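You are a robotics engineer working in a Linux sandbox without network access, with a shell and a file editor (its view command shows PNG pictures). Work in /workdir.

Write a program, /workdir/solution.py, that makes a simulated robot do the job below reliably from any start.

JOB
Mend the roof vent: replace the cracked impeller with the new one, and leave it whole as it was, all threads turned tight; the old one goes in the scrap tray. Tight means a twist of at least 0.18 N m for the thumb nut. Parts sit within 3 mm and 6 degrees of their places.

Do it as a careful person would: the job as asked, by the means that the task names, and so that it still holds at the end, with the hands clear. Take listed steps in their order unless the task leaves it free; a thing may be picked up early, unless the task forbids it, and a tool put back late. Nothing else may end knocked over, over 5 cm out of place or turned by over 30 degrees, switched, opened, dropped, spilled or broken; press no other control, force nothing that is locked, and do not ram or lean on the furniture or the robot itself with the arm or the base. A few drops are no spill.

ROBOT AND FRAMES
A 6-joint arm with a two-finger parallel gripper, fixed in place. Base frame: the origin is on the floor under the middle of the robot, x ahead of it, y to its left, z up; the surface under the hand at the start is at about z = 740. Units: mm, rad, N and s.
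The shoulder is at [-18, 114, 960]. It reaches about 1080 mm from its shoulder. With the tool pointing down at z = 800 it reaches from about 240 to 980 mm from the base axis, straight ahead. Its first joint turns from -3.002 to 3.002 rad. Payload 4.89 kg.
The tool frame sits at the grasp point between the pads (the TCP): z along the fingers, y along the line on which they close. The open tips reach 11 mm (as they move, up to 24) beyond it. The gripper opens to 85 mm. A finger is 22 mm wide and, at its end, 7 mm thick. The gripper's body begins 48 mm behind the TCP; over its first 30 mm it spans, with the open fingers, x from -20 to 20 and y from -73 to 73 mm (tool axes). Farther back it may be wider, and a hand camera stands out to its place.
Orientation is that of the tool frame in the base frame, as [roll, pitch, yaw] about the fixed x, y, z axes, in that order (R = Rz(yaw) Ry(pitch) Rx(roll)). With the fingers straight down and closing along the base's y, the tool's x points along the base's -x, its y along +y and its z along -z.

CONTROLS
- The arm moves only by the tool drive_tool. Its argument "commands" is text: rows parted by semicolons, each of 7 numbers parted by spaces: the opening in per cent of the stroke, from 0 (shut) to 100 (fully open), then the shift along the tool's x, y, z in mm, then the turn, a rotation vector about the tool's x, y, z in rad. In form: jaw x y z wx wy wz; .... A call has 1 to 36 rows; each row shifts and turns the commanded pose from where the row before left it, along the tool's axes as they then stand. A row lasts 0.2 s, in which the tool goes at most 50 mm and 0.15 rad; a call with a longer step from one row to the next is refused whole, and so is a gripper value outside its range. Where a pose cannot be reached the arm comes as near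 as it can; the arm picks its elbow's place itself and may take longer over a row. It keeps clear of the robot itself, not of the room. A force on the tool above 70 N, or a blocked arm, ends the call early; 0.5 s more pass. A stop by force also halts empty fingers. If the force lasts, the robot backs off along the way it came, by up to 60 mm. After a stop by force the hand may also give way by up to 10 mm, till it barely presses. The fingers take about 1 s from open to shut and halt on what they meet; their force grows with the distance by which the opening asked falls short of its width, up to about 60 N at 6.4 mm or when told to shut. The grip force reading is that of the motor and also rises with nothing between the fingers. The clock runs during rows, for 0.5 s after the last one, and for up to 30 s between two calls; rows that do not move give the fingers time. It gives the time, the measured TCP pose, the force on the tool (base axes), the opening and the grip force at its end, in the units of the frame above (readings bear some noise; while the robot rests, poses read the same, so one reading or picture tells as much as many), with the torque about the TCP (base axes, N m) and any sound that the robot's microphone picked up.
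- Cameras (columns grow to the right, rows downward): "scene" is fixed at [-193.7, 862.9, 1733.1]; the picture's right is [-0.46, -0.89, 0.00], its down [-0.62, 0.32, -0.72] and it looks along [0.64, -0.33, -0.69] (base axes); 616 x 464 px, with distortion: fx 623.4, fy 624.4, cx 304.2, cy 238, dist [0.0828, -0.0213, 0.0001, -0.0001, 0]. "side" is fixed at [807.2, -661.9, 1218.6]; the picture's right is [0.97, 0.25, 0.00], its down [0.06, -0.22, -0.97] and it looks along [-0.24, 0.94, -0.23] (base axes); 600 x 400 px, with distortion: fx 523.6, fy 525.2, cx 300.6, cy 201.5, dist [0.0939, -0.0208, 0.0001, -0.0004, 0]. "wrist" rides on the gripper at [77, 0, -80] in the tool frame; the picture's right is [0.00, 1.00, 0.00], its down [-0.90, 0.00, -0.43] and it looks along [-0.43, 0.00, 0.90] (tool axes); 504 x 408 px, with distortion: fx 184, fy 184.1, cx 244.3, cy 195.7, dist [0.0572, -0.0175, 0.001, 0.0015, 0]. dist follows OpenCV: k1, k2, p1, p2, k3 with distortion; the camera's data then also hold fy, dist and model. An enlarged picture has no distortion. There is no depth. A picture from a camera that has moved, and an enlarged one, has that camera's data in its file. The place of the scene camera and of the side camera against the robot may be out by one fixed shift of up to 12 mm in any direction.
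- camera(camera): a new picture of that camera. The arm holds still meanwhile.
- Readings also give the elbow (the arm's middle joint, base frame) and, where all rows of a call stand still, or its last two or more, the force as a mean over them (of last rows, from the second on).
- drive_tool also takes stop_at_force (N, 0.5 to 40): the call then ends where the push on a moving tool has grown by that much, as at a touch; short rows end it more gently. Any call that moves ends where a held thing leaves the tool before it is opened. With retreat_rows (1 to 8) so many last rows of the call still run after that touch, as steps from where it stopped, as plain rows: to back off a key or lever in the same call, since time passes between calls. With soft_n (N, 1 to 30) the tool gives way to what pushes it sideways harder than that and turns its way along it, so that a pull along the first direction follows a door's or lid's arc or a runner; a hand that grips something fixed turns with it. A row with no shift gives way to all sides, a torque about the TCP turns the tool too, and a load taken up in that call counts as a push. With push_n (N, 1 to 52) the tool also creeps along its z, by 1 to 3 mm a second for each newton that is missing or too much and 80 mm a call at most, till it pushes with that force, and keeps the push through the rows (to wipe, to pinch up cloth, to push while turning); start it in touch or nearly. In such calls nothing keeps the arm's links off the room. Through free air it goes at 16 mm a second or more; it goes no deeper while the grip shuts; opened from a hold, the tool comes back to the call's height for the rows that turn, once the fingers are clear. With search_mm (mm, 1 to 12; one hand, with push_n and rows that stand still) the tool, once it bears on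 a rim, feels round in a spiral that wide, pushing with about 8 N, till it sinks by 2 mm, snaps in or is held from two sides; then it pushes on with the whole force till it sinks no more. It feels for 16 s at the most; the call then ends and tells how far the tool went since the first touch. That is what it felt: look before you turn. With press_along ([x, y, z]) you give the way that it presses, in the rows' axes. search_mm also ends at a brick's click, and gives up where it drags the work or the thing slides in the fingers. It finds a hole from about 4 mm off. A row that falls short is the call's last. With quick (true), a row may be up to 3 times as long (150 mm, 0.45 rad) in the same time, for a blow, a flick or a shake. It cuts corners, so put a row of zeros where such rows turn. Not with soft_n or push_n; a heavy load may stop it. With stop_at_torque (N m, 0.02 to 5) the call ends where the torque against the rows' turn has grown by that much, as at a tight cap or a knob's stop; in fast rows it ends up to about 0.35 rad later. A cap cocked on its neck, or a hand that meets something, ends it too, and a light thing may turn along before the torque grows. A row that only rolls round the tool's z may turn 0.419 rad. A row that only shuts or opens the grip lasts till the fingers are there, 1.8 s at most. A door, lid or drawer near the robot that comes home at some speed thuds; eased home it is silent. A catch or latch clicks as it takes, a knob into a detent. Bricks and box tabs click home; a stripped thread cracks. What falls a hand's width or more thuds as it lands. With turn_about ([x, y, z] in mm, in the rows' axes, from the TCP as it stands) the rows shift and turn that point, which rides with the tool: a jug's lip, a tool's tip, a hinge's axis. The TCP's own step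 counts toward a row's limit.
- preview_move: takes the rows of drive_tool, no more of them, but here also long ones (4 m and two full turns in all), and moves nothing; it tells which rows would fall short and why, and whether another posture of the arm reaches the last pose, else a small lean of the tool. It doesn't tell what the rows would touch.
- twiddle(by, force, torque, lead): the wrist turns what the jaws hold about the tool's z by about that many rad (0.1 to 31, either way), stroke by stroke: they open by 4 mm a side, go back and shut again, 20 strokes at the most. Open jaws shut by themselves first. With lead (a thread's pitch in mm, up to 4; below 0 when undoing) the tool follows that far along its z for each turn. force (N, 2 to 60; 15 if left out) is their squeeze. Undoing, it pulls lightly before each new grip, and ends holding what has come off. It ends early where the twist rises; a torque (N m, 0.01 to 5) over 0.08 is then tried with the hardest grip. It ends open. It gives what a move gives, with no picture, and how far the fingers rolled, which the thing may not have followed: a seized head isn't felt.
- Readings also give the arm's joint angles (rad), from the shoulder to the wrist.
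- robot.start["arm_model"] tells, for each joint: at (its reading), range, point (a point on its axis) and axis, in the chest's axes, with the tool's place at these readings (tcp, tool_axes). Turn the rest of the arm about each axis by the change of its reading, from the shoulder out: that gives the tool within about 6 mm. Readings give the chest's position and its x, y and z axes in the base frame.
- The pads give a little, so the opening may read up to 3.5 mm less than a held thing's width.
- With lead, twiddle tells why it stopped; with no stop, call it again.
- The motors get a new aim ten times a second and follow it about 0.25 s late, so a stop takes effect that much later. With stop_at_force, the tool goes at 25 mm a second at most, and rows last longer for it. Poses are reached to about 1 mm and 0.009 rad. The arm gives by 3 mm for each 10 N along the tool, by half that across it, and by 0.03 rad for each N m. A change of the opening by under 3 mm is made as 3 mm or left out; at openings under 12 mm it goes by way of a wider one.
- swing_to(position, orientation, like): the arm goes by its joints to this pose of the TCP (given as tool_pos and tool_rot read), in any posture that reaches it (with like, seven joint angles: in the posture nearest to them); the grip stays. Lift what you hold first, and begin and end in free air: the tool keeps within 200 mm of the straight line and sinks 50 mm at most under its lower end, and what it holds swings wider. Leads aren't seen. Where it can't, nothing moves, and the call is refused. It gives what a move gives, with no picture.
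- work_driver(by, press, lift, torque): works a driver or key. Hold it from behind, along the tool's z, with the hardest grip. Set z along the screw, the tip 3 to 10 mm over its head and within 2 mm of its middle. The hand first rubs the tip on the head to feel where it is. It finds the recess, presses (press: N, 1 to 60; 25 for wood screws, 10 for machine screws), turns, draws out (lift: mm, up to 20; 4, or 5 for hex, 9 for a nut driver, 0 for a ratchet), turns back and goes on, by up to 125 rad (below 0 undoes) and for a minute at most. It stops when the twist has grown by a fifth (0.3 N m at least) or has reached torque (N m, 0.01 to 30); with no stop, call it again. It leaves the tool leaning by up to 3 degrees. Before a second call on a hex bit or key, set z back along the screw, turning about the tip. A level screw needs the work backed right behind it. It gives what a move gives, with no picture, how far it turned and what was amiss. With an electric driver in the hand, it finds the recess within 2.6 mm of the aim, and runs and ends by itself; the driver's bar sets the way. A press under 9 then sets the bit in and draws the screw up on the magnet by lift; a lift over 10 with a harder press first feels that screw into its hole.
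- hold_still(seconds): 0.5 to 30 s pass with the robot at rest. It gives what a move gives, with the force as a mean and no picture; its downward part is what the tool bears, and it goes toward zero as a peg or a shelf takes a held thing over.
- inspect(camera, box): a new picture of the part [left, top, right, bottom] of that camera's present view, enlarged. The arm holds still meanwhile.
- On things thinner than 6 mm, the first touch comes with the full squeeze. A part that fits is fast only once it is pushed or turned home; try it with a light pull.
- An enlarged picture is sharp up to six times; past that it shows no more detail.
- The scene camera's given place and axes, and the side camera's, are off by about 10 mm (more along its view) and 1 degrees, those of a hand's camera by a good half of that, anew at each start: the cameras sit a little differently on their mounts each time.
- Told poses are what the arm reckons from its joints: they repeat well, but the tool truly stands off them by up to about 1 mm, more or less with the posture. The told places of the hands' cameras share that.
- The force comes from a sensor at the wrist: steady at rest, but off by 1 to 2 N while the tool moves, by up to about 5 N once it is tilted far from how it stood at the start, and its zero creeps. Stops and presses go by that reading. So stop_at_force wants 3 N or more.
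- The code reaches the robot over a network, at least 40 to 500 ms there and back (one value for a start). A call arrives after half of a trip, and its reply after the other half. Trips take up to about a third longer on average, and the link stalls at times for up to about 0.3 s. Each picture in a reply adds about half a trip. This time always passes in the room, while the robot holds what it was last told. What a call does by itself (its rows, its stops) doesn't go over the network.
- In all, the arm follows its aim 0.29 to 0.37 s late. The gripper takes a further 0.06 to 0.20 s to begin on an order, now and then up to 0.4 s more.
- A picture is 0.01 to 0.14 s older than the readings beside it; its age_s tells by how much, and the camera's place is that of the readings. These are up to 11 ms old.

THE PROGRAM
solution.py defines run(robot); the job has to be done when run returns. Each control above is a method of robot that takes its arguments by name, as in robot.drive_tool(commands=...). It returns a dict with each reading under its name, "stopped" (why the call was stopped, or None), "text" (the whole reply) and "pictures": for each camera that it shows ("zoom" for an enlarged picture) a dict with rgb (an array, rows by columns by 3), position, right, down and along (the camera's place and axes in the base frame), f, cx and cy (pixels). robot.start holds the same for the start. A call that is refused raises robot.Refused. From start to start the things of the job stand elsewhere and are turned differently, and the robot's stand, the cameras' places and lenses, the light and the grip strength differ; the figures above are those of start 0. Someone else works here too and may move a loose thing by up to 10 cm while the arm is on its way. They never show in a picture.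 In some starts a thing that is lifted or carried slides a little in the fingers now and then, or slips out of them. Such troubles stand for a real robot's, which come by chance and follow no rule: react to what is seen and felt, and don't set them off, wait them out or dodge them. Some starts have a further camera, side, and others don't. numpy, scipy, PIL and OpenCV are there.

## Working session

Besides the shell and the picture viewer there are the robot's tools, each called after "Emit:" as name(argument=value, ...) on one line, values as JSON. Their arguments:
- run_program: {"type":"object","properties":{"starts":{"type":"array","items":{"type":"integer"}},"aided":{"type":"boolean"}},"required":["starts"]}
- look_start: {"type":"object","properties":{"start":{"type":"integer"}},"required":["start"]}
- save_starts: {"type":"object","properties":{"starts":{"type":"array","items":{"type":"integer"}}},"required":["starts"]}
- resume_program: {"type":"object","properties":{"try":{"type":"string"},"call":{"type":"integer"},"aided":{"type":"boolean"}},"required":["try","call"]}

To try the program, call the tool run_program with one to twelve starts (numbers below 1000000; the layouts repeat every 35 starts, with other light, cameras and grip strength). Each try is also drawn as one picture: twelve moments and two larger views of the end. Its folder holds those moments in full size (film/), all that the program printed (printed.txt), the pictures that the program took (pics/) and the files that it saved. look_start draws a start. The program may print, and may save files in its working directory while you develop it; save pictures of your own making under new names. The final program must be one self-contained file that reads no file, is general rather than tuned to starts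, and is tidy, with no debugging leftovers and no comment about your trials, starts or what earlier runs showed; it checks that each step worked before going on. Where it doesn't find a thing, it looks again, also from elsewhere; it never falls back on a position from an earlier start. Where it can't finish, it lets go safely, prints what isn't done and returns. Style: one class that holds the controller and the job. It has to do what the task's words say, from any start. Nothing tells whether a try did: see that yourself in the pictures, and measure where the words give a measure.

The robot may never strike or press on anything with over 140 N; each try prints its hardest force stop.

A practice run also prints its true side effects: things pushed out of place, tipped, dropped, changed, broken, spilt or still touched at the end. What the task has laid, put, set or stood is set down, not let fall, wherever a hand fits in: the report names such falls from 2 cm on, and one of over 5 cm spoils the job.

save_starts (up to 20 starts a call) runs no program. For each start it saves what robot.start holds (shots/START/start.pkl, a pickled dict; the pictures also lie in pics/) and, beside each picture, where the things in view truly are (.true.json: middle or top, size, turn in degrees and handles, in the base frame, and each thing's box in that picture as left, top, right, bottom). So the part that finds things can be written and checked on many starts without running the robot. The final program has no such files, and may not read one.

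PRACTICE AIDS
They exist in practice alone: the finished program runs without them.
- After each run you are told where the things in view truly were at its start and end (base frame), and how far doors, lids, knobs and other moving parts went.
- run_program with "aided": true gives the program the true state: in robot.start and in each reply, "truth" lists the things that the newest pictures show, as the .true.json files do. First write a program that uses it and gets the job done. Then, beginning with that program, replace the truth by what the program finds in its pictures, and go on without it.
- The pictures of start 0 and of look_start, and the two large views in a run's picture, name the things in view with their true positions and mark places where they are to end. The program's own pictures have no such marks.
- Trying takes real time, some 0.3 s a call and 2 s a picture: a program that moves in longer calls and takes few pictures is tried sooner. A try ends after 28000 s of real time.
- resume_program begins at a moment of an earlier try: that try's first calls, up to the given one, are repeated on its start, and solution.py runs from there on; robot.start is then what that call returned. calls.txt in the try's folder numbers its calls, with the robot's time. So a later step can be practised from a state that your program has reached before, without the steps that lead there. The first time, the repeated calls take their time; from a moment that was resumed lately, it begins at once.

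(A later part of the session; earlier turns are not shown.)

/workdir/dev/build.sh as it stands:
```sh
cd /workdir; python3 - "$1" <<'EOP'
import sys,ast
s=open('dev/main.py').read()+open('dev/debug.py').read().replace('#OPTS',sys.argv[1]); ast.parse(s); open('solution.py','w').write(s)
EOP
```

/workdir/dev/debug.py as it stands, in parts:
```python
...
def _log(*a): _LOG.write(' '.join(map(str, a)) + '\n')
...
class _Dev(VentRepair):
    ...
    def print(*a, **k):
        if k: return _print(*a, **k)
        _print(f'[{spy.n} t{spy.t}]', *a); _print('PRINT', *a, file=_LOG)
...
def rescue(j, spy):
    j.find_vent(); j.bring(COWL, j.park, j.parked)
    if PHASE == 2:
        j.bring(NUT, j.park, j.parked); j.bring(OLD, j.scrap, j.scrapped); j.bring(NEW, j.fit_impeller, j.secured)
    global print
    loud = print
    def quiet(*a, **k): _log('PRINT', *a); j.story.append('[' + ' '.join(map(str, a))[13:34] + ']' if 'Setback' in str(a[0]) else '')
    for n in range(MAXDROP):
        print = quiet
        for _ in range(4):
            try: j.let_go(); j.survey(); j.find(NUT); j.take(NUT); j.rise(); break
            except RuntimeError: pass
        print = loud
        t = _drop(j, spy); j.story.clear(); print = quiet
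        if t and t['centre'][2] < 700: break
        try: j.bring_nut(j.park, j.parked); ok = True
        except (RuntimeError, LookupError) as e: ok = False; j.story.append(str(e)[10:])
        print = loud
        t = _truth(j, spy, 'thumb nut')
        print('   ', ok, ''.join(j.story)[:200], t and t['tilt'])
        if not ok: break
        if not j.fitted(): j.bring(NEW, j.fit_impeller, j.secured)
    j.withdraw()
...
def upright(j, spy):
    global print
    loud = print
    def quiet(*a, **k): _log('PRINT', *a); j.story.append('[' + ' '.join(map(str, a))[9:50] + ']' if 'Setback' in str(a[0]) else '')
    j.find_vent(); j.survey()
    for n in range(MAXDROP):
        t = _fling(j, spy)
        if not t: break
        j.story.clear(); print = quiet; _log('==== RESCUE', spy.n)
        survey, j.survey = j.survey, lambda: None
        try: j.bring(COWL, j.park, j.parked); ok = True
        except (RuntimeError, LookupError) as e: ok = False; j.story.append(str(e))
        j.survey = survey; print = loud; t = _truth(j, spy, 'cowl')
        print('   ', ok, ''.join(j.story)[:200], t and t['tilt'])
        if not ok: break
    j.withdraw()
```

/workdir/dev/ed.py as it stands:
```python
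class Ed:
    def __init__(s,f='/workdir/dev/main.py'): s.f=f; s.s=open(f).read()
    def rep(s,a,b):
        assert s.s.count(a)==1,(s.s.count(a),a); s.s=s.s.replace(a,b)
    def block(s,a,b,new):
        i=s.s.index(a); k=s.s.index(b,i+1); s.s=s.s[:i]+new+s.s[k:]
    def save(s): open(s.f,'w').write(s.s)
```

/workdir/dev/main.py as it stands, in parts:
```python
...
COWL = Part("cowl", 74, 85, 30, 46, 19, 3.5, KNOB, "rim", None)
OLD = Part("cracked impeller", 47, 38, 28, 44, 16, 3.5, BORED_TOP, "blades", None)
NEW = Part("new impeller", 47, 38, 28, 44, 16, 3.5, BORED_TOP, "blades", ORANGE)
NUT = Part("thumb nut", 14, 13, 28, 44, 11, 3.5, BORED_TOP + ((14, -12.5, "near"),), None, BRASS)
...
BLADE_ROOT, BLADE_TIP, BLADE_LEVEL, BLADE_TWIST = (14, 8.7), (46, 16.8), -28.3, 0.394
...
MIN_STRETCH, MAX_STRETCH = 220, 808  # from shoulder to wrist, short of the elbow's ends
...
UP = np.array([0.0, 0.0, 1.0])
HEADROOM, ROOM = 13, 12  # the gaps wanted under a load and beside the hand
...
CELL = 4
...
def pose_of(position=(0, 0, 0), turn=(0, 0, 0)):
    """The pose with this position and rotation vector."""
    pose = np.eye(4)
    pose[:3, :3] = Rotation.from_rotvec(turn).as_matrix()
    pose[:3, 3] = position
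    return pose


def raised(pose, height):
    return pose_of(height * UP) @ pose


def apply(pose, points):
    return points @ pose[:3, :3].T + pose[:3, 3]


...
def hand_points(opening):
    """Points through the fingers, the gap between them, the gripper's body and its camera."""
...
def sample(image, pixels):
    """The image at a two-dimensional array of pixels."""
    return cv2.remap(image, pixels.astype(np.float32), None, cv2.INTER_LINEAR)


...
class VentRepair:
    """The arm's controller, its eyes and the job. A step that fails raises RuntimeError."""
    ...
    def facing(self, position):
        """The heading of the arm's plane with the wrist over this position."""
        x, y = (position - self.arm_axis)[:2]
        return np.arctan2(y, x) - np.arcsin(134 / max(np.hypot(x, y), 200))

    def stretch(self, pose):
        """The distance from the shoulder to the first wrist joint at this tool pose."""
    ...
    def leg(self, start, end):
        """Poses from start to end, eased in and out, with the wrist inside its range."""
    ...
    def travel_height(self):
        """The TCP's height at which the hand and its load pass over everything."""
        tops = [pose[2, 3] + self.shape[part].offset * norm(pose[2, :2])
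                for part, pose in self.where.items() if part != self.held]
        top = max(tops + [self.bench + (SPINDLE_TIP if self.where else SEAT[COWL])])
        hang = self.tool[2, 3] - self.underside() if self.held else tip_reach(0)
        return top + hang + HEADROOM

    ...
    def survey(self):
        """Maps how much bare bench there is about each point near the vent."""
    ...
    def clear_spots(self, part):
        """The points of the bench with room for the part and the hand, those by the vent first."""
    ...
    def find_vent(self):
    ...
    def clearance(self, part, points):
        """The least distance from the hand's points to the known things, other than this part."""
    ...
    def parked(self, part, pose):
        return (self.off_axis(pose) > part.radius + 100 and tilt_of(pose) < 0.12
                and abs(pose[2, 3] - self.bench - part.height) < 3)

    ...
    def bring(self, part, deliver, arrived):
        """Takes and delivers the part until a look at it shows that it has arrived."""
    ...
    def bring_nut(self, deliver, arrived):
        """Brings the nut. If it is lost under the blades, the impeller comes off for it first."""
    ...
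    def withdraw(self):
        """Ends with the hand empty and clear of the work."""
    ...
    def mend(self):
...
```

Emit:
run_program(starts=[204,205,206,207,208,209,210,211,212,213,214,215])

```text
start 204: the program ran to its end; ended at 546 s after 286 calls; force stops 0; side effects: none; picture: runs/041_start204/film.png
truly, at the start (base frame, mm): new impeller middle [376.0, 518.0, 759.0], turned -133.0 degrees; vent cowl middle [562.0, 541.0, 831.0], turned -45.0 degrees; cracked impeller middle [563.0, 540.0, 795.0], turned -45.0 degrees; scrap top [689.0, 400.0, 744.0], turned -45.0 degrees
truly, at the end (base frame, mm): new impeller middle [561.0, 540.0, 795.0], turned -118.0 degrees; vent cowl middle [562.0, 541.0, 831.0], turned -45.0 degrees; cracked impeller middle [691.0, 395.0, 763.0], turned -59.0 degrees; scrap top [689.0, 400.0, 744.0], turned -45.0 degrees; scrap tray middle [689.0, 400.0, 755.0], turned -45.0 degrees; lock collar middle [757.0, 247.0, 748.0], turned -45.0 degrees
[284 t541.7] The vent is mended.

start 205: the program ran to its end; ended at 568 s after 293 calls; force stops 0; side effects: none; picture: runs/041_start205/film.png
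truly, at the start (base frame, mm): new impeller middle [418.0, 589.0, 759.0], turned 79.0 degrees; vent cowl middle [633.0, 541.0, 831.0], turned -45.0 degrees; cracked impeller middle [634.0, 540.0, 795.0], turned -45.0 degrees; scrap top [760.0, 400.0, 744.0], turned -45.0 degrees
truly, at the end (base frame, mm): new impeller middle [632.0, 542.0, 795.0], turned 99.0 degrees; vent cowl middle [633.0, 541.0, 831.0], turned -45.0 degrees; cracked impeller middle [762.0, 396.0, 763.0], turned -57.0 degrees; scrap top [760.0, 400.0, 744.0], turned -45.0 degrees; scrap tray middle [760.0, 400.0, 755.0], turned -45.0 degrees; leaflet middle [856.0, 652.0, 873.0], turned -32.0 degrees; lock collar middle [827.0, 247.0, 748.0], turned -45.0 degrees
[291 t564.1] The vent is mended.

start 206: the program ran to its end; ended at 583 s after 316 calls; force stops 0; side effects: none; picture: runs/041_start206/film.png
truly, at the start (base frame, mm): new impeller middle [410.0, 533.0, 759.0], turned -128.0 degrees; vent cowl middle [562.0, 612.0, 831.0], turned -45.0 degrees; cracked impeller middle [563.0, 611.0, 795.0], turned -45.0 degrees; scrap top [689.0, 470.0, 744.0], turned -45.0 degrees
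truly, at the end (base frame, mm): new impeller middle [562.0, 611.0, 795.0], turned -117.0 degrees; vent cowl middle [562.0, 612.0, 831.0], turned -45.0 degrees; cracked impeller middle [692.0, 467.0, 763.0], turned -55.0 degrees; scrap top [689.0, 470.0, 744.0], turned -45.0 degrees; scrap tray middle [689.0, 470.0, 755.0], turned -45.0 degrees; lock collar middle [757.0, 318.0, 748.0], turned -45.0 degrees
[174 t296.2] Setback: the fingers missed the new impeller
[184 t314.2] Taking the new impeller again
[208 t358.7] Setback: the thumb nut slipped out of the fingers
[218 t375.2] Taking the thumb nut again
[314 t579.7] The vent is mended.

start 207: the program ran to its end; ended at 539 s after 291 calls; force stops 0; side effects: none; picture: runs/041_start207/film.png
truly, at the start (base frame, mm): new impeller middle [467.0, 646.0, 759.0], turned 117.0 degrees; vent cowl middle [668.0, 576.0, 831.0], turned -45.0 degrees; cracked impeller middle [669.0, 575.0, 795.0], turned -45.0 degrees; scrap top [795.0, 435.0, 744.0], turned -45.0 degrees
truly, at the end (base frame, mm): new impeller middle [668.0, 578.0, 795.0], turned 99.0 degrees; vent cowl middle [668.0, 576.0, 831.0], turned -45.0 degrees; cracked impeller middle [796.0, 431.0, 763.0], turned -57.0 degrees; scrap top [795.0, 435.0, 744.0], turned -45.0 degrees; scrap tray middle [795.0, 435.0, 755.0], turned -45.0 degrees; lock collar middle [863.0, 283.0, 748.0], turned -45.0 degrees
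[289 t535.2] The vent is mended.

start 208: the program ran to its end; ended at 594 s after 286 calls; force stops 0; side effects: none; picture: runs/041_start208/film.png
truly, at the start (base frame, mm): new impeller middle [438.0, 734.0, 759.0], turned 28.0 degrees; vent cowl middle [598.0, 647.0, 831.0], turned -45.0 degrees; cracked impeller middle [598.0, 646.0, 795.0], turned -45.0 degrees; scrap top [725.0, 506.0, 744.0], turned -45.0 degrees
truly, at the end (base frame, mm): new impeller middle [599.0, 648.0, 795.0], turned 27.0 degrees; vent cowl middle [598.0, 647.0, 831.0], turned -45.0 degrees; cracked impeller middle [728.0, 502.0, 763.0], turned -58.0 degrees; scrap top [725.0, 506.0, 744.0], turned -45.0 degrees; scrap tray middle [725.0, 506.0, 755.0], turned -45.0 degrees; lock collar middle [792.0, 354.0, 748.0], turned -45.0 degrees; leaflet middle [796.0, 810.0, 873.0], turned -28.0 degrees
[284 t589.4] The vent is mended.

start 209: the program ran to its end; ended at 597 s after 291 calls; force stops 0; side effects: none; picture: runs/041_start209/film.png
truly, at the start (base frame, mm): new impeller middle [488.0, 707.0, 759.0], turned 69.0 degrees; vent cowl middle [598.0, 576.0, 831.0], turned -45.0 degrees; cracked impeller middle [598.0, 575.0, 795.0], turned -45.0 degrees; scrap top [725.0, 435.0, 744.0], turned -45.0 degrees
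truly, at the end (base frame, mm): new impeller middle [599.0, 577.0, 795.0], turned 23.0 degrees; vent cowl middle [598.0, 576.0, 831.0], turned -45.0 degrees; cracked impeller middle [727.0, 431.0, 763.0], turned -58.0 degrees; scrap top [725.0, 435.0, 744.0], turned -45.0 degrees; scrap tray middle [725.0, 435.0, 755.0], turned -45.0 degrees; leaflet middle [706.0, 767.0, 873.0], turned -40.0 degrees; lock collar middle [792.0, 283.0, 748.0], turned -45.0 degrees
[289 t592.4] The vent is mended.

start 210: the program ran to its end; ended at 539 s after 289 calls; force stops 0; side effects: none; picture: runs/041_start210/film.png
truly, at the start (base frame, mm): new impeller middle [462.0, 475.0, 759.0], turned -95.0 degrees; vent cowl middle [598.0, 576.0, 831.0], turned -45.0 degrees; cracked impeller middle [598.0, 575.0, 795.0], turned -45.0 degrees; scrap top [725.0, 435.0, 744.0], turned -45.0 degrees
truly, at the end (base frame, mm): new impeller middle [597.0, 575.0, 795.0], turned -120.0 degrees; vent cowl middle [598.0, 576.0, 831.0], turned -45.0 degrees; cracked impeller middle [728.0, 431.0, 763.0], turned -58.0 degrees; scrap top [725.0, 435.0, 744.0], turned -45.0 degrees; scrap tray middle [725.0, 435.0, 755.0], turned -45.0 degrees; leaflet middle [789.0, 722.0, 873.0], turned -51.0 degrees; lock collar middle [792.0, 283.0, 748.0], turned -45.0 degrees
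[123 t224.3] Setback: the thumb nut slipped out of the fingers
[287 t535.4] The vent is mended.

start 211: the program ran to its end; ended at 748 s after 446 calls; force stops 0; side effects: rv nut on the floor; picture: runs/041_start211/film.png
truly, at the start (base frame, mm): new impeller middle [357.0, 739.0, 759.0], turned -54.0 degrees; vent cowl middle [491.0, 612.0, 831.0], turned -45.0 degrees; cracked impeller middle [492.0, 611.0, 795.0], turned -45.0 degrees; scrap top [619.0, 470.0, 744.0], turned -45.0 degrees
truly, at the end (base frame, mm): new impeller middle [301.0, 692.0, 759.0], turned -31.0 degrees; thumb nut middle [-376.0, 1214.0, 6.0], turned 174.0 degrees; vent cowl middle [380.0, 404.0, 782.0], turned -45.0 degrees; cracked impeller middle [620.0, 466.0, 763.0], turned -60.0 degrees; scrap top [619.0, 470.0, 744.0], turned -45.0 degrees; scrap tray middle [619.0, 470.0, 755.0], turned -45.0 degrees; lock collar middle [686.0, 318.0, 748.0], turned -45.0 degrees; lock collar middle [733.0, 365.0, 748.0], turned -45.0 degrees; leaflet middle [626.0, 832.0, 873.0], turned -47.0 degrees
[193 t354.4] Setback: the thumb nut slipped out of the fingers
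[206 t385.6] Taking the thumb nut again
[221 t421.8] Taking the thumb nut again
[251 t492.9] Taking the thumb nut again
[255 t503.4] Setback: the thumb nut slipped out of the fingers
[346 t611.9] Setback: the thumb nut is nowhere to be seen
[444 t738.0] Gave up: the thumb nut is nowhere to be seen. Not done: screw the thumb nut tight, snap the cowl on.

start 212: the program ran to its end; ended at 545 s after 278 calls; force stops 0; side effects: none; picture: runs/041_start212/film.png
truly, at the start (base frame, mm): new impeller middle [538.0, 726.0, 759.0], turned 45.0 degrees; vent cowl middle [703.0, 612.0, 831.0], turned -45.0 degrees; cracked impeller middle [704.0, 611.0, 795.0], turned -45.0 degrees; scrap top [831.0, 471.0, 744.0], turned -45.0 degrees
truly, at the end (base frame, mm): new impeller middle [705.0, 613.0, 795.0], turned 27.0 degrees; vent cowl middle [703.0, 612.0, 831.0], turned -45.0 degrees; cracked impeller middle [832.0, 467.0, 763.0], turned -57.0 degrees; scrap top [831.0, 471.0, 744.0], turned -45.0 degrees; scrap tray middle [831.0, 471.0, 755.0], turned -45.0 degrees; leaflet middle [930.0, 728.0, 873.0], turned -50.0 degrees; lock collar middle [898.0, 319.0, 748.0], turned -45.0 degrees
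[276 t541.3] The vent is mended.

start 213: the program ran to its end; ended at 648 s after 317 calls; force stops 0; side effects: none; picture: runs/041_start213/film.png
truly, at the start (base frame, mm): new impeller middle [410.0, 746.0, 759.0], turned 128.0 degrees; vent cowl middle [562.0, 682.0, 831.0], turned -45.0 degrees; cracked impeller middle [563.0, 681.0, 795.0], turned -45.0 degrees; scrap top [689.0, 541.0, 744.0], turned -45.0 degrees
truly, at the end (base frame, mm): new impeller middle [562.0, 684.0, 795.0], turned 99.0 degrees; vent cowl middle [562.0, 682.0, 831.0], turned -45.0 degrees; cracked impeller middle [691.0, 538.0, 763.0], turned -58.0 degrees; scrap top [689.0, 541.0, 744.0], turned -45.0 degrees; scrap tray middle [689.0, 541.0, 755.0], turned -45.0 degrees; lock collar middle [757.0, 389.0, 748.0], turned -45.0 degrees; leaflet middle [762.0, 849.0, 873.0], turned -30.0 degrees; lock collar middle [803.0, 436.0, 748.0], turned -45.0 degrees
[206 t403.7] Setback: the thumb nut slipped out of the fingers
[214 t419.5] Taking the thumb nut again
[315 t643.3] The vent is mended.

start 214: the program ran to its end; ended at 564 s after 297 calls; force stops 0; side effects: none; picture: runs/041_start214/film.png
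truly, at the start (base frame, mm): new impeller middle [558.0, 758.0, 759.0], turned 161.0 degrees; vent cowl middle [703.0, 612.0, 831.0], turned -45.0 degrees; cracked impeller middle [704.0, 611.0, 795.0], turned -45.0 degrees; scrap top [831.0, 471.0, 744.0], turned -45.0 degrees
truly, at the end (base frame, mm): new impeller middle [702.0, 612.0, 795.0], turned 171.0 degrees; vent cowl middle [703.0, 612.0, 831.0], turned -45.0 degrees; cracked impeller middle [833.0, 467.0, 763.0], turned -56.0 degrees; scrap top [831.0, 471.0, 744.0], turned -45.0 degrees; scrap tray middle [831.0, 471.0, 755.0], turned -45.0 degrees; lock collar middle [898.0, 319.0, 748.0], turned -45.0 degrees
[295 t559.5] The vent is mended.

start 215: the program ran to its end; ended at 605 s after 289 calls; force stops 0; side effects: none; picture: runs/041_start215/film.png
truly, at the start (base frame, mm): new impeller middle [450.0, 483.0, 759.0], turned 97.0 degrees; vent cowl middle [668.0, 506.0, 831.0], turned -45.0 degrees; cracked impeller middle [669.0, 505.0, 795.0], turned -45.0 degrees; scrap top [795.0, 364.0, 744.0], turned -45.0 degrees
truly, at the end (base frame, mm): new impeller middle [668.0, 507.0, 795.0], turned 99.0 degrees; vent cowl middle [668.0, 506.0, 831.0], turned -45.0 degrees; cracked impeller middle [798.0, 362.0, 763.0], turned -58.0 degrees; scrap top [795.0, 364.0, 744.0], turned -45.0 degrees; scrap tray middle [795.0, 364.0, 755.0], turned -45.0 degrees; leaflet middle [861.0, 672.0, 873.0], turned -45.0 degrees
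[287 t600.2] The vent is mended.
```

```bash
cd /workdir/runs/041_start211; awk '/==== BRING thumb nut screw_on/{p=1} p' log.txt | cut -c1-230 | head -120
```

```text
==== BRING thumb nut screw_on call 182
183 t337.3 let_go/rise/move [491.6, 610.9, 865.4] [-3.142, 0.002, -2.365] F [1.4, -0.2, -0.4] Tz -0.01 w 45.1
184 t339.7 stand_back/travel/move [404.7, 489.2, 1019.7] [3.138, 0.0, -2.412] F [0.5, 0.7, -0.1] Tz -0.02 w 45.1
  TRAY False [614.95 471.3  739.2 ] tilt 0.0 yaw 48.7 None
186 t341.1 bring/find/jaws [404.7, 489.3, 1019.7] [3.138, 0.0, -2.412] F [0.6, 0.5, -0.2] Tz -0.02 w 45.1
187 t344.1 examine/travel/move [330.9, 547.1, 810.0] [-3.14, -0.002, -2.257] F [1.1, 0.1, 1.0] Tz -0.02 w 45.1
  MATCH#29 188 thumb nut wrist held=False guess [331.01 546.81 752.21] -> q 0.90 n 139 [331.17 546.85 752.24] tilt 0.6 yaw -0.0 cpu 0.2 None
  MATCH#30 188 thumb nut wrist held=False guess [331.01 546.81 752.21] -> q 0.78 n 109 [331.24 546.94 751.91] tilt 2.1 yaw -0.0 cpu 0.3 None
  TAKE thumb nut  [331.17 546.85 752.24] tilt 0.0 yaw 0.0
189 t346.3 take/grasp/move [330.9, 547.1, 810.1] [-3.14, -0.002, -2.257] F [1.1, 0.3, 1.3] Tz -0.01 w 45.1
190 t350.3 take/grasp/feel [331.3, 547.0, 765.2] [-3.14, -0.002, -2.257] F [0.4, 0.9, 0.3] Tz 0.01 w 45.1
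191 t351.9 grasp/close_on/jaws [331.3, 546.9, 765.2] [-3.141, -0.002, -2.257] F [0.4, 0.6, 0.4] Tz 0.01 w 27.2
  MATCH#31 192 thumb nut wrist held=True guess [331.17 546.85 752.24] -> q 0.95 n 128 [331.5  546.27 752.27] tilt 0.9 yaw 0.0 cpu 0.2 None
  GRIP thumb nut True pos [ 0.34 -0.54 12.94] change [ 0.24 -0.62 -0.02] rot [0.44 0.74 0.  ]
193 t354.4 lower_onto_vent/travel/move [416.4, 582.0, 864.0] [3.138, 0.004, -2.309] F [0.6, -0.4, -0.1] Tz 0.0 w 0.0 heard: thud stopped in row 7: the held thing left the tool; the commanded pose is now t
PRINT Setback: the thumb nut slipped out of the fingers
194 t355.8 let_go/rise/move [416.6, 581.9, 863.5] [3.138, 0.005, -2.309] F [0.3, -0.5, 0.7] Tz 0.0 w 0.0
195 t357.6 bring/find/jaws [416.6, 581.9, 863.6] [3.138, 0.005, -2.309] F [0.7, -0.7, 0.7] Tz 0.01 w 43.5
196 t359.4 scout/travel/move [375.5, 537.9, 939.1] [3.14, 0.002, -2.316] F [0.4, 0.2, -0.4] Tz -0.01 w 43.5
  MATCH#32 197 thumb nut wrist held=False guess [416.57 581.46 752.2 ] -> None cpu 0.2 None
  MATCH#33 197 thumb nut wrist held=False guess [416.57 581.46 752.2 ] -> None cpu 0.2 None
198 t365.0 trace_nut/travel/move [341.7, 564.7, 869.5] [-3.138, 0.0, 2.035] F [0.8, 0.2, 0.7] Tz 0.0 w 43.5
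200 t370.3 trace_nut/travel/move [341.8, 564.8, 869.6] [-3.141, -0.002, -2.248] F [0.9, -0.3, -0.6] Tz -0.02 w 43.5
202 t375.6 trace_nut/travel/move [341.9, 565.0, 869.8] [3.138, 0.0, -0.246] F [0.7, -0.4, 0.3] Tz -0.01 w 43.5
  CYL#34 203 views 4 mid [-155.86  -49.7    12.82] tilt 87 misfit 0.39 None
204 t377.6 scout/trace_nut/jaws [341.9, 565.0, 869.9] [3.138, 0.0, -0.246] F [0.5, -0.1, 0.2] Tz -0.01 w 24.3
205 t383.1 descend/travel/move [335.1, 561.9, 869.1] [-3.142, 0.0, -2.463] F [0.3, -0.2, 0.1] Tz 0.01 w 24.3
206 t385.6 trace_nut/descend/feel [335.4, 561.4, 825.1] [-3.142, -0.002, -2.463] F [0.3, -0.5, 0.1] Tz 0.01 w 24.3
PRINT Taking the thumb nut again
  TAKE thumb nut EDGE [335.09 561.6  752.02] tilt 2.9 yaw 38.8
207 t387.1 take/grasp/move [336.9, 559.7, 825.2] [-3.142, 0.0, -2.463] F [0.5, -0.5, 0.0] Tz 0.01 w 24.3
208 t391.1 take/grasp/feel [336.1, 560.7, 780.4] [-3.142, 0.0, -2.463] F [1.1, 0.0, 0.4] Tz 0.02 w 24.3
209 t392.6 grasp/close_on/jaws [336.1, 560.7, 780.4] [-3.142, 0.0, -2.463] F [1.2, -0.4, 0.1] Tz 0.02 w 13.1
  GRIP thumb nut False pos [ 0.22  1.32 28.38] change [0. 0. 0.] rot [0. 0. 0.]
210 t397.8 topple/travel/move [326.7, 675.4, 790.4] [2.44, 0.002, -3.013] F [0.5, -0.6, 2.3] Tz 0.03 w 13.1
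211 t401.6 topple/lay_down/feel [326.5, 675.6, 773.6] [2.44, 0.002, -3.013] F [0.2, 0.3, 2.6] Tz 0.0 w 13.1 stopped in row 15: the force on the tool changed by as much as was asked; t
212 t403.0 lay_down/release/jaws [326.5, 675.6, 773.5] [2.44, 0.002, -3.013] F [0.2, 0.5, 2.1] Tz 0.01 w 27.5
213 t404.6 topple/lay_down/move [329.3, 650.3, 803.9] [2.44, 0.002, -3.013] F [0.3, 0.8, 2.5] Tz 0.0 w 27.5
214 t406.2 let_go/rise/move [329.4, 650.2, 861.5] [2.44, 0.002, -3.013] F [0.7, 0.1, 2.3] Tz 0.05 w 27.5
215 t407.6 bring/find/jaws [329.5, 650.2, 861.5] [2.44, 0.002, -3.013] F [0.8, 0.0, 2.2] Tz 0.05 w 44.5
216 t411.8 scout/travel/move [293.6, 634.1, 939.7] [-3.138, -0.002, -2.122] F [0.4, -0.8, 0.0] Tz -0.01 w 44.5
  MATCH#35 217 thumb nut wrist held=False guess [324.23 685.38 752.2 ] -> q 0.57 n 119 [323.49 680.69 759.71] tilt 6.5 yaw 7.7 cpu 0.3 None
  MATCH#36 217 thumb nut wrist held=False guess [324.23 685.38 752.2 ] -> q 0.83 n 112 [325.71 683.94 751.55] tilt 1.0 yaw 7.3 cpu 0.2 None
218 t414.2 descend/travel/move [325.7, 684.3, 939.1] [-3.138, -0.003, -2.122] F [0.2, 0.0, -0.3] Tz 0.0 w 44.5
219 t420.4 scout/descend/feel [325.8, 684.4, 809.3] [-3.138, -0.002, -2.122] F [1.3, 0.0, 0.5] Tz 0.0 w 44.5
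220 t421.8 examine/travel/move [325.7, 684.3, 809.2] [-3.138, -0.002, -2.122] F [0.7, 0.0, 0.6] Tz 0.0 w 44.5
  MATCH#37 221 thumb nut wrist held=False guess [325.71 683.94 751.55] -> q 0.64 n 107 [323.39 678.5  762.64] tilt 1.9 yaw 7.3 cpu 0.2 None
  MATCH#38 221 thumb nut wrist held=False guess [325.71 683.94 751.55] -> q 0.88 n 117 [325.78 683.32 752.44] tilt 0.7 yaw 7.3 cpu 0.2 None
PRINT Taking the thumb nut again
  TAKE thumb nut UPTURNED [325.84 683.44 752.17] tilt 0.0 yaw 0.0
222 t423.9 take/grasp/move [326.2, 683.2, 810.5] [3.138, 0.002, -2.131] F [0.5, 0.1, 0.5] Tz -0.01 w 44.5
223 t427.9 take/grasp/feel [325.9, 683.1, 765.3] [3.138, 0.003, -2.131] F [0.3, -0.4, 0.3] Tz -0.01 w 44.5
224 t429.5 grasp/close_on/jaws [325.9, 683.1, 765.4] [3.136, 0.003, -2.131] F [0.2, -0.3, 0.3] Tz 0.0 w 27.5
  MATCH#39 225 thumb nut wrist held=True guess [325.84 683.44 752.17] -> q 0.94 n 108 [326.33 683.04 752.38] tilt 0.6 yaw -0.0 cpu 0.2 None
  GRIP thumb nut True pos [-0.14 -0.47 13.01] change [ 0.07 -0.63 -0.22] rot [ 0.52 -0.35 -0.  ]
226 t433.0 carry_over/travel/move [286.6, 627.0, 811.2] [3.128, -0.004, -2.124] F [1.0, -0.3, -0.3] Tz 0.01 w 27.5
227 t435.2 stand_on_edge/set_down/feel [287.2, 626.4, 780.3] [3.128, -0.004, -2.124] F [0.8, -0.7, 0.2] Tz -0.01 w 27.5
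228 t438.7 stand_on_edge/set_down/feel [286.5, 626.7, 765.5] [3.128, -0.004, -2.124] F [0.6, 0.2, 0.1] Tz 0.0 w 27.5 stopped in row 14: the force on the tool changed by as much as was asked; t
  MATCH#40 229 thumb nut wrist held=True guess [286.8  626.63 752.48] -> q 0.92 n 107 [286.93 626.67 752.21] tilt 0.3 yaw 0.4 cpu 0.2 None
  GRIP thumb nut True pos [-0.25 -0.56 13.28] change [-0.11 -0.09  0.27] rot [-0.13 -0.29 -0.  ]
230 t440.6 set_down/release/jaws [286.5, 626.7, 765.5] [3.128, -0.004, -2.124] F [0.4, 0.1, 0.3] Tz 0.01 w 42.4
231 t441.6 bring/stand_on_edge/jaws [286.5, 626.7, 765.5] [3.128, -0.004, -2.124] F [0.7, 0.1, 0.3] Tz 0.0 w 42.4
232 t446.2 bring/stand_on_edge/move [298.1, 629.2, 789.9] [-3.136, -0.852, -2.925] F [2.1, 0.4, 0.6] Tz -0.02 w 42.9
233 t448.8 bring/stand_on_edge/feel [298.2, 629.0, 765.4] [-3.136, -0.85, -2.925] F [1.9, 0.2, 0.6] Tz 0.0 w 42.4
234 t450.4 stand_on_edge/close_on/jaws [298.4, 629.2, 764.6] [-3.136, -0.85, -2.925] F [2.5, 0.4, 1.1] Tz 0.01 w 27.2
235 t454.6 bring/stand_on_edge/move [271.0, 622.0, 784.4] [3.138, 0.545, -2.922] F [0.7, -0.4, -0.7] Tz 0.02 w 27.2
236 t458.1 stand_on_edge/lay_down/feel [271.3, 622.3, 769.0] [3.138, 0.545, -2.922] F [0.5, -0.7, 1.4] Tz 0.06 w 27.2 stopped in row 13: the force on the tool changed by as much as was asked; t
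237 t459.4 lay_down/release/jaws [271.3, 622.3, 769.0] [3.138, 0.545, -2.922] F [0.2, -0.9, 1.0] Tz 0.07 w 41.9
238 t461.3 stand_on_edge/lay_down/move [250.8, 617.8, 803.1] [3.138, 0.545, -2.922] F [0.6, -0.4, 0.3] Tz -0.01 w 41.9
239 t462.9 let_go/rise/move [250.8, 617.7, 860.9] [3.138, 0.545, -2.922] F [0.5, -0.3, -0.2] Tz 0.01 w 41.9
240 t464.5 bring/find/jaws [250.7, 617.6, 860.8] [3.136, 0.553, -2.923] F [0.4, 0.1, -0.2] Tz -0.03 w 45.1
241 t468.3 scout/travel/move [255.5, 575.4, 939.5] [3.14, 0.005, -2.122] F [1.0, 0.1, 0.3] Tz 0.0 w 45.1
  MATCH#41 242 thumb nut wrist held=False guess [286.93 626.67 753.2 ] -> None cpu 0.2 None
  MATCH#42 242 thumb nut wrist held=False guess [286.93 626.67 753.2 ] -> None cpu 0.2 None
243 t474.1 trace_nut/travel/move [281.3, 617.8, 869.8] [3.142, 0.003, 2.166] F [0.5, 0.1, 0.6] Tz -0.01 w 45.1
245 t479.4 trace_nut/travel/move [281.1, 617.7, 869.8] [3.138, 0.002, -2.126] F [0.3, 0.3, 0.4] Tz 0.0 w 45.1
247 t484.7 trace_nut/travel/move [281.3, 617.7, 869.7] [3.138, -0.002, -0.12] F [0.0, 0.3, -0.1] Tz -0.01 w 45.1
  CYL#43 248 views 4 mid [-206.01   13.48   12.79] tilt 87 misfit 0.40 None
249 t486.7 scout/trace_nut/jaws [281.3, 617.7, 869.7] [3.138, -0.002, -0.12] F [0.1, 0.5, -0.1] Tz -0.03 w 25.3
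250 t490.3 descend/travel/move [285.2, 624.1, 869.9] [-3.142, -0.004, -1.356] F [0.7, -0.8, 0.4] Tz 0.0 w 25.3
251 t492.9 trace_nut/descend/feel [285.5, 624.4, 824.8] [-3.142, -0.004, -1.356] F [0.9, -1.0, 0.7] Tz -0.01 w 25.3
PRINT Taking the thumb nut again
  TAKE thumb nut EDGE [284.95 624.78 751.99] tilt 2.8 yaw -77.7
252 t494.4 take/grasp/move [283.1, 624.5, 825.1] [-3.142, -0.004, -1.356] F [0.8, -0.3, 1.0] Tz 0.0 w 25.3
253 t498.4 take/grasp/feel [284.4, 624.3, 779.9] [-3.142, -0.004, -1.356] F [1.2, 0.5, 0.6] Tz 0.0 w 25.3
254 t500.0 grasp/close_on/jaws [284.4, 624.2, 779.9] [-3.142, -0.004, -1.356] F [1.1, 0.5, 0.8] Tz -0.02 w 13.1
  GRIP thumb nut False pos [-0.56 -0.67 27.9 ] change [0. 0. 0.] rot [0. 0. 0.]
255 t503.4 topple/travel/move [312.0, 672.4, 879.0] [-2.656, -0.103, -1.942] F [0.5, -0.5, -0.7] Tz -0.02 w 0.0 heard: thud stopped in row 14: the held thing left the tool; the commanded pose is now 
PRINT Setback: the thumb nut slipped out of the fingers
256 t504.8 let_go/rise/move [312.0, 672.5, 879.0] [-2.656, -0.103, -1.941] F [0.8, -0.3, -0.6] Tz -0.04 w 0.0 heard: thud, thud
257 t506.8 bring/find/jaws [312.0, 672.5, 879.0] [-2.656, -0.103, -1.942] F [0.8, -0.3, -0.8] Tz -0.03 w 44.5
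258 t509.4 scout/travel/move [291.1, 615.4, 939.8] [3.14, 0.004, -2.136] F [0.8, -0.6, 0.4] Tz -0.02 w 44.5
  MATCH#44 259 thumb nut wrist held=False guess [323.98 665.65 752.2 ] -> None cpu 0.2 None
  MATCH#45 259 thumb nut wrist held=False guess [323.98 665.65 752.2 ] -> None cpu 0.2 None
260 t512.2 lookouts/travel/move [438.7, 537.0, 939.5] [3.138, -0.002, -2.391] F [0.3, -0.1, 0.6] Tz -0.02 w 44.5
  MATCH#46 262 thumb nut wrist held=False guess [490.95 611.3  826.2 ] -> None cpu 0.2 None
  MATCH#47 262 thumb nut wrist held=False guess [490.95 611.3  826.2 ] -> None cpu 0.2 None
  MATCH#48 263 thumb nut wrist held=False guess [626.95 355.3  752.2 ] -> None cpu 0.2 None
  MATCH#49 263 thumb nut wrist held=False guess [626.95 355.3  752.2 ] -> None cpu 0.2 None
  MATCH#50 264 thumb nut wrist held=False guess [654.95 375.3  752.2 ] -> None cpu 0.2 None
  MATCH#51 264 thumb nut wrist held=False guess [654.95 375.3  752.2 ] -> None cpu 0.2 None
  MATCH#52 265 thumb nut wrist held=False guess [678.95 399.3  752.2 ] -> None cpu 0.2 None
  MATCH#53 265 thumb nut wrist held=False guess [678.95 399.3  752.2 ] -> None cpu 0.2 None
  MATCH#54 266 thumb nut wrist held=False guess [706.95 427.3  752.2 ] -> None cpu 0.2 None
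  MATCH#55 266 thumb nut wrist held=False guess [706.95 427.3  752.2 ] -> None cpu 0.2 None
267 t518.3 lookouts/travel/move [384.6, 685.9, 938.7] [3.14, -0.003, -2.189] F [1.1, -0.8, -0.6] Tz -0.04 w 44.5
  MATCH#56 269 thumb nut wrist held=False guess [490.95 611.3  826.2 ] -> None cpu 0.2 None
  MATCH#57 269 thumb nut wrist held=False guess [490.95 611.3  826.2 ] -> None cpu 0.2 None
270 t522.1 lookouts/travel/move [597.0, 535.9, 939.2] [3.14, -0.003, -2.534] F [0.0, 0.3, 0.4] Tz 0.0 w 44.5
  MATCH#58 272 thumb nut wrist held=False guess [490.95 611.3  826.2 ] -> None cpu 0.2 None
  MATCH#59 272 thumb nut wrist held=False guess [490.95 611.3  826.2 ] -> None cpu 0.2 None
  MATCH#60 273 thumb nut wrist held=False guess [630.95 355.3  752.2 ] -> None cpu 0.2 None
  MATCH#61 273 thumb nut wrist held=False guess [630.95 355.3  752.2 ] -> None cpu 0.2 None
  MATCH#62 274 thumb nut wrist held=False guess [654.95 379.3  752.2 ] -> None cpu 0.2 None
  MATCH#63 274 thumb nut wrist held=False guess [654.95 379.3  752.2 ] -> None cpu 0.2 None
  MATCH#64 275 thumb nut wrist held=False guess [718.95 443.3  752.2 ] -> None cpu 0.3 None
  MATCH#65 275 thumb nut wrist held=False guess [718.95 443.3  752.2 ] -> None cpu 0.2 None
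  MATCH#66 276 thumb nut wrist held=False guess [742.95 467.3  752.2 ] -> None cpu 0.3 None
  MATCH#67 276 thumb nut wrist held=False guess [742.95 467.3  752.2 ] -> None cpu 0.2 None
277 t532.7 lookouts/travel/move [485.4, 603.4, 939.4] [3.136, 0.004, 0.328] F [1.0, 0.2, -0.3] Tz 0.01 w 44.5
```

View /workdir/runs/041_start211/film.png

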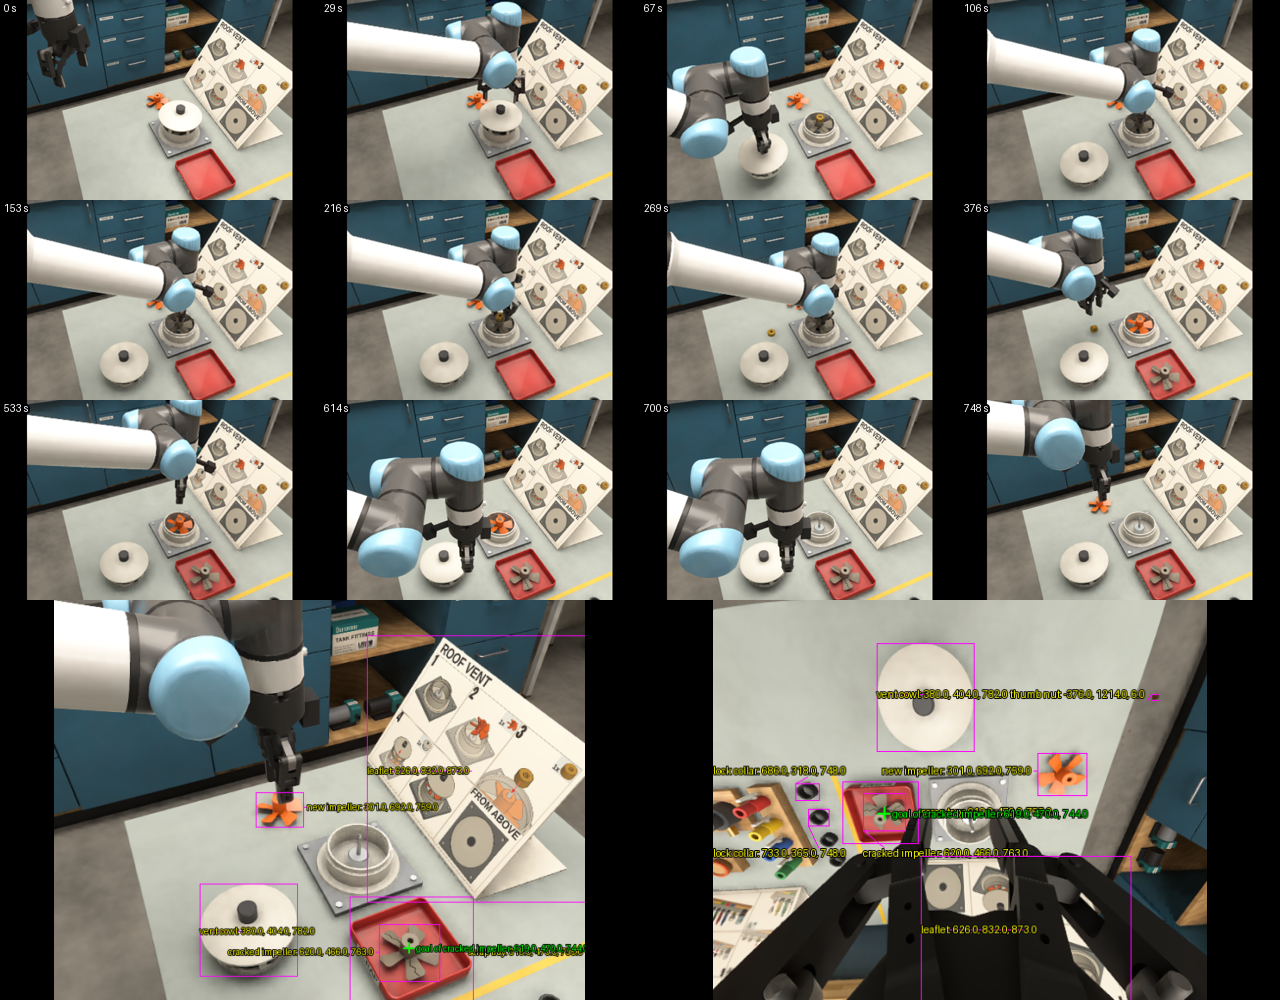

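```bash
cd /workdir/dev; cp main.py main_v7.py; python3 - <<'EOP'
from ed import Ed
e=Ed()
e.rep("from functools import partial\n","")
e.rep("""BLADE_ROOT, BLADE_TIP, BLADE_LEVEL, BLADE_TWIST = (14, 8.7), (46, 16.8), -28.3, 0.394
""","""BLADE_ROOT, BLADE_TIP, BLADE_LEVEL, BLADE_TWIST = (14, 8.7), (46, 16.8), -28.3, 0.394
TASKS = {OLD: "scrap the cracked impeller", NEW: "fit the new impeller",
         NUT: "screw the thumb nut tight", COWL: "snap the cowl on"}
""")
e.rep("""        self.placed = set()  # parts that the hand has put in their final places
""","""        self.placed = set()  # parts that the hand has put in their final places
        self.checked = set()  # those that have since been seen there
""")
e.rep("""    def travel(self, goal):
""","""    def open_way(self, goal):
        \"\"\"Whether the hand, raised a little, has room all the way to the goal.\"\"\"
        start = raised(self.aim, HEADROOM)
        return self.has_room([start, *self.leg(start, goal)], self.width)

    def travel(self, goal):
""")
e.rep("""            height = self.travel_height()
            stations =""","""            height = self.travel_height()
            if self.held == NUT and self.open_way(goal):
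                height = min(height, self.aim[2, 3] + HEADROOM)
            stations =""")
e.rep("""    def survey(self):
        \"\"\"Maps how much bare bench there is about each point near the vent.\"\"\"
""","""    def survey(self, part):
        \"\"\"Maps how much bare bench there is about each point, once this part is picked up.\"\"\"
""")
e.rep("""        self.floor = points, CELL * cv2.distanceTransform(""","""        if part == NUT and self.parked(part, self.where[part]):
            bare |= norm(points - self.where[part][:3, 3], axis=2) < 3 * part.radius
        self.floor = points, CELL * cv2.distanceTransform(""")
e.rep("""with room for the part and the hand, those by the vent first.""","""with room for the part and the hand, those near it first.""")
e.rep("""        merit = np.minimum(room, part.radius + 45) - 0.05 * norm(points - self.vent, axis=2)
""","""        way = norm((points - self.where[part][:3, 3])[..., :2], axis=2)
        merit = np.minimum(room, part.radius + 45) - 0.05 * way
""")
e.rep("""    def stance(self, part, pose):
""","""    def has_room(self, tools, opening):
        \"\"\"Whether the hand, in all these poses, clears what is known and is low over bare bench.\"\"\"
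        hand = np.vstack([apply(tool, hand_points(opening)) for tool in tools])
        grid, room = self.floor
        bare = sample(room.astype(np.float32), (hand - grid[0, 0])[None, :, :2] / CELL)[0] > 4
        high = hand[:, 2] > self.bench + NEW.height + ROOM
        return (bare | high).all() and self.clearance(self.held, hand) > ROOM

    def stance(self, part, pose):
""")
e.block("""        hand = np.vstack([apply(tool, hand_points(opening)) for tool in tools])
        grid, room = self.floor
        for spot in""","""        raise RuntimeError(f"there is no room to turn the""","""        for spot in self.clear_spots(self.held)[::15]:
            for roll in sorted(np.linspace(-swing, swing, 9), key=abs):
                place = pose_of(spot, (self.facing(spot) + roll) * UP)
                stretches = [self.stretch(raised(place @ tool, 90)) for tool in tools]
                if (MIN_STRETCH < min(stretches) and max(stretches) < MAX_STRETCH
                        and self.has_room([place @ tool for tool in tools], opening)):
                    return place
""")
e.rep("""                    self.survey()
""","""                    self.survey(part)
""")
e.rep("""                if not righting and arrived(part, pose):
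                    return
""","""                if not righting and arrived(part, pose):
                    self.checked = set(self.placed)
                    return
""")
e.block("""    def mend(self):""","""        self.withdraw()


def run""","""    def mend(self):
        try:
            self.find_vent()
            self.bring(COWL, self.park, self.parked)
            self.bring_nut(self.park, self.parked)
            self.bring(OLD, self.scrap, self.scrapped)
            self.bring(NEW, self.fit_impeller, self.secured)
            self.bring_nut(self.screw_on, self.secured)
            self.bring(COWL, self.snap_on, self.secured)
            print("The vent is mended.")
        except (LookupError, *self.troubles) as trouble:
            left = [task for part, task in TASKS.items() if part not in self.placed & self.checked]
            print(f"Gave up: {trouble}. Not done: {', '.join(left)}.")
""")
e.save()
EOP
awk 'length>100 {print FILENAME": "FNR": "$0}' main.py; sed -i 's/j\.survey()/j.survey(NUT)/g; s/survey, j.survey = j.survey, lambda: None/survey, j.survey = j.survey, lambda p: None/' debug.py; grep -n "survey" debug.py main.py | cut -c1-150
```

```text
debug.py:117:            try: j.let_go(); j.survey(NUT); j.find(NUT); j.take(NUT); j.rise(); break
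debug.py:172:    j.find_vent(); j.survey(NUT); out = []
debug.py:219:    j.find_vent(); j.survey(NUT)
debug.py:231:    j.find_vent(); j.survey(NUT)
debug.py:236:        survey, j.survey = j.survey, lambda p: None
debug.py:239:        j.survey = survey; print = loud; t = _truth(j, spy, 'cowl')
main.py:881:    def survey(self, part):
main.py:1390:                    self.survey(part)
```

```bash
cd /workdir/dev; python3 - <<'EOP'
from ed import Ed
e=Ed()
e.block("""        hand = np.vstack([apply(tool, hand_points(opening)) for tool in tools])
        grid, room = self.floor
        bare""","""    def stance(""","""        hand = np.array([apply(tool, hand_points(opening)) for tool in tools])
        grid, room = self.floor
        bare = sample(room.astype(np.float32), (hand - grid[0, 0])[..., :2] / CELL) > 4
        high = hand[..., 2] > self.bench + NEW.height + ROOM
        return (bare | high).all() and self.clearance(self.held, np.vstack(hand)) > ROOM

""")
e.save()
EOP
cat >> debug.py <<'EOP'
_ow = VentRepair.open_way
def _open_way(s, goal):
    r = _ow(s, goal); _log('  OPEN_WAY', r, 'dist', round(norm(goal[:2, 3] - s.aim[:2, 3]))); s.story.append(('_' if r else '^')); return r
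_Dev.open_way = _open_way
EOP
sh build.sh "EXP='flip'"
```

```text
(no output)
```

Emit:
run_program(starts=[216,217,218,211], aided=true)

```text
start 216: the program ran to its end; ended at 254 s after 141 calls; force stops 0; side effects: none; picture: runs/042_start216/film.png
truly, at the start (base frame, mm): new impeller middle [510.0, 722.0, 759.0], turned -9.0 degrees; vent cowl middle [668.0, 647.0, 831.0], turned -45.0 degrees; cracked impeller middle [669.0, 646.0, 795.0], turned -45.0 degrees; scrap top [795.0, 506.0, 744.0], turned -45.0 degrees
truly, at the end (base frame, mm): new impeller middle [510.0, 722.0, 759.0], turned -9.0 degrees; thumb nut middle [408.0, 600.0, 747.0], turned -30.0 degrees; vent cowl middle [529.0, 463.0, 782.0], turned -42.0 degrees; cracked impeller middle [669.0, 646.0, 795.0], turned -45.0 degrees; scrap top [795.0, 506.0, 744.0], turned -45.0 degrees; scrap tray middle [795.0, 506.0, 755.0], turned -45.0 degrees
CRASH RuntimeError('the thumb nut slipped out of the fingers') ['travel', 'move', 'follow']

start 217: the program ran to its end; ended at 477 s after 226 calls; force stops 0; side effects: none; picture: runs/042_start217/film.png
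truly, at the start (base frame, mm): new impeller middle [509.0, 692.0, 759.0], turned 0.0 degrees; vent cowl middle [704.0, 612.0, 831.0], turned -45.0 degrees; cracked impeller middle [705.0, 611.0, 795.0], turned -45.0 degrees; scrap top [831.0, 470.0, 744.0], turned -45.0 degrees
truly, at the end (base frame, mm): new impeller middle [509.0, 692.0, 759.0], turned 0.0 degrees; thumb nut middle [695.0, 314.0, 747.0], turned -31.0 degrees; vent cowl middle [549.0, 444.0, 782.0], turned -45.0 degrees; cracked impeller middle [705.0, 611.0, 795.0], turned -45.0 degrees; scrap top [831.0, 470.0, 744.0], turned -45.0 degrees; lock collar middle [898.0, 318.0, 748.0], turned -45.0 degrees; scrap tray middle [831.0, 470.0, 755.0], turned -45.0 degrees; lock collar middle [945.0, 365.0, 748.0], turned -45.0 degrees; red valve middle [957.0, 264.0, 779.0], turned -45.0 degrees; yellow valve middle [996.0, 303.0, 779.0], turned -45.0 degrees; lock collar middle [991.0, 412.0, 748.0], turned -45.0 degrees; valve holder middle [1018.0, 325.0, 751.0], turned -45.0 degrees; blue valve middle [1034.0, 341.0, 779.0], turned -45.0 degrees; lock collar middle [1038.0, 458.0, 748.0], turned -45.0 degrees; green valve middle [1072.0, 379.0, 779.0], turned -45.0 degrees
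[149 t294.1] edge ([-33.0, -279.0, 14.0], 90)
[170 t348.1] toppled ([-29.0, -287.0, 6.0], 180)
[210 t441.4] Taking the thumb nut again
[226 t476.1] U_E_ ([-9.0, -297.0, 7.0], 0)

start 218: the program ran to its end; ended at 443 s after 229 calls; force stops 0; side effects: none; picture: runs/042_start218/film.png
truly, at the start (base frame, mm): new impeller middle [529.0, 698.0, 759.0], turned 96.0 degrees; vent cowl middle [704.0, 612.0, 831.0], turned -45.0 degrees; cracked impeller middle [705.0, 611.0, 795.0], turned -45.0 degrees; scrap top [831.0, 470.0, 744.0], turned -45.0 degrees
truly, at the end (base frame, mm): new impeller middle [529.0, 698.0, 759.0], turned 96.0 degrees; thumb nut middle [443.0, 552.0, 747.0], turned -31.0 degrees; vent cowl middle [568.0, 428.0, 782.0], turned -45.0 degrees; cracked impeller middle [705.0, 611.0, 795.0], turned -45.0 degrees; scrap top [831.0, 470.0, 744.0], turned -45.0 degrees; scrap tray middle [831.0, 470.0, 755.0], turned -45.0 degrees; leaflet middle [824.0, 806.0, 873.0], turned -39.0 degrees
[148 t266.9] edge ([-259.0, -42.0, 14.0], 90)
[169 t316.6] toppled ([-260.0, -52.0, 6.0], 180)
[211 t406.5] Taking the thumb nut again
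[229 t441.9] UE_ ([-260.0, -60.0, 7.0], 0)

start 211: the program ran to its end; ended at 522 s after 260 calls; force stops 0; side effects: none; picture: runs/042_start211/film.png
truly, at the start (base frame, mm): new impeller middle [357.0, 739.0, 759.0], turned -54.0 degrees; vent cowl middle [491.0, 612.0, 831.0], turned -45.0 degrees; cracked impeller middle [492.0, 611.0, 795.0], turned -45.0 degrees; scrap top [619.0, 470.0, 744.0], turned -45.0 degrees
truly, at the end (base frame, mm): new impeller middle [357.0, 739.0, 759.0], turned -54.0 degrees; thumb nut middle [313.0, 532.0, 747.0], turned -62.0 degrees; vent cowl middle [388.0, 396.0, 782.0], turned -41.0 degrees; cracked impeller middle [492.0, 611.0, 795.0], turned -45.0 degrees; scrap top [619.0, 470.0, 744.0], turned -45.0 degrees; scrap tray middle [619.0, 470.0, 755.0], turned -45.0 degrees; leaflet middle [626.0, 832.0, 873.0], turned -47.0 degrees; lock collar middle [686.0, 318.0, 748.0], turned -45.0 degrees
[151 t284.3] edge ([-167.0, -84.0, 15.0], 90)
[172 t333.5] toppled ([-175.0, -76.0, 7.0], 180)
[186 t361.1] Setback: the fingers missed the thumb nut
[198 t385.0] Taking the thumb nut again
[206 t400.2] Setback: the thumb nut slipped out of the fingers
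[214 t418.3] Taking the thumb nut again
[244 t486.1] Taking the thumb nut again
[260 t520.6] UU_UE_ ([-178.0, -79.0, 8.0], 0)
```

```bash
cd /workdir/dev; sh build.sh "EXP='rescue';MAXDROP=3;STATIC=(30,110);PHASE=2"
```

```text
(no output)
```

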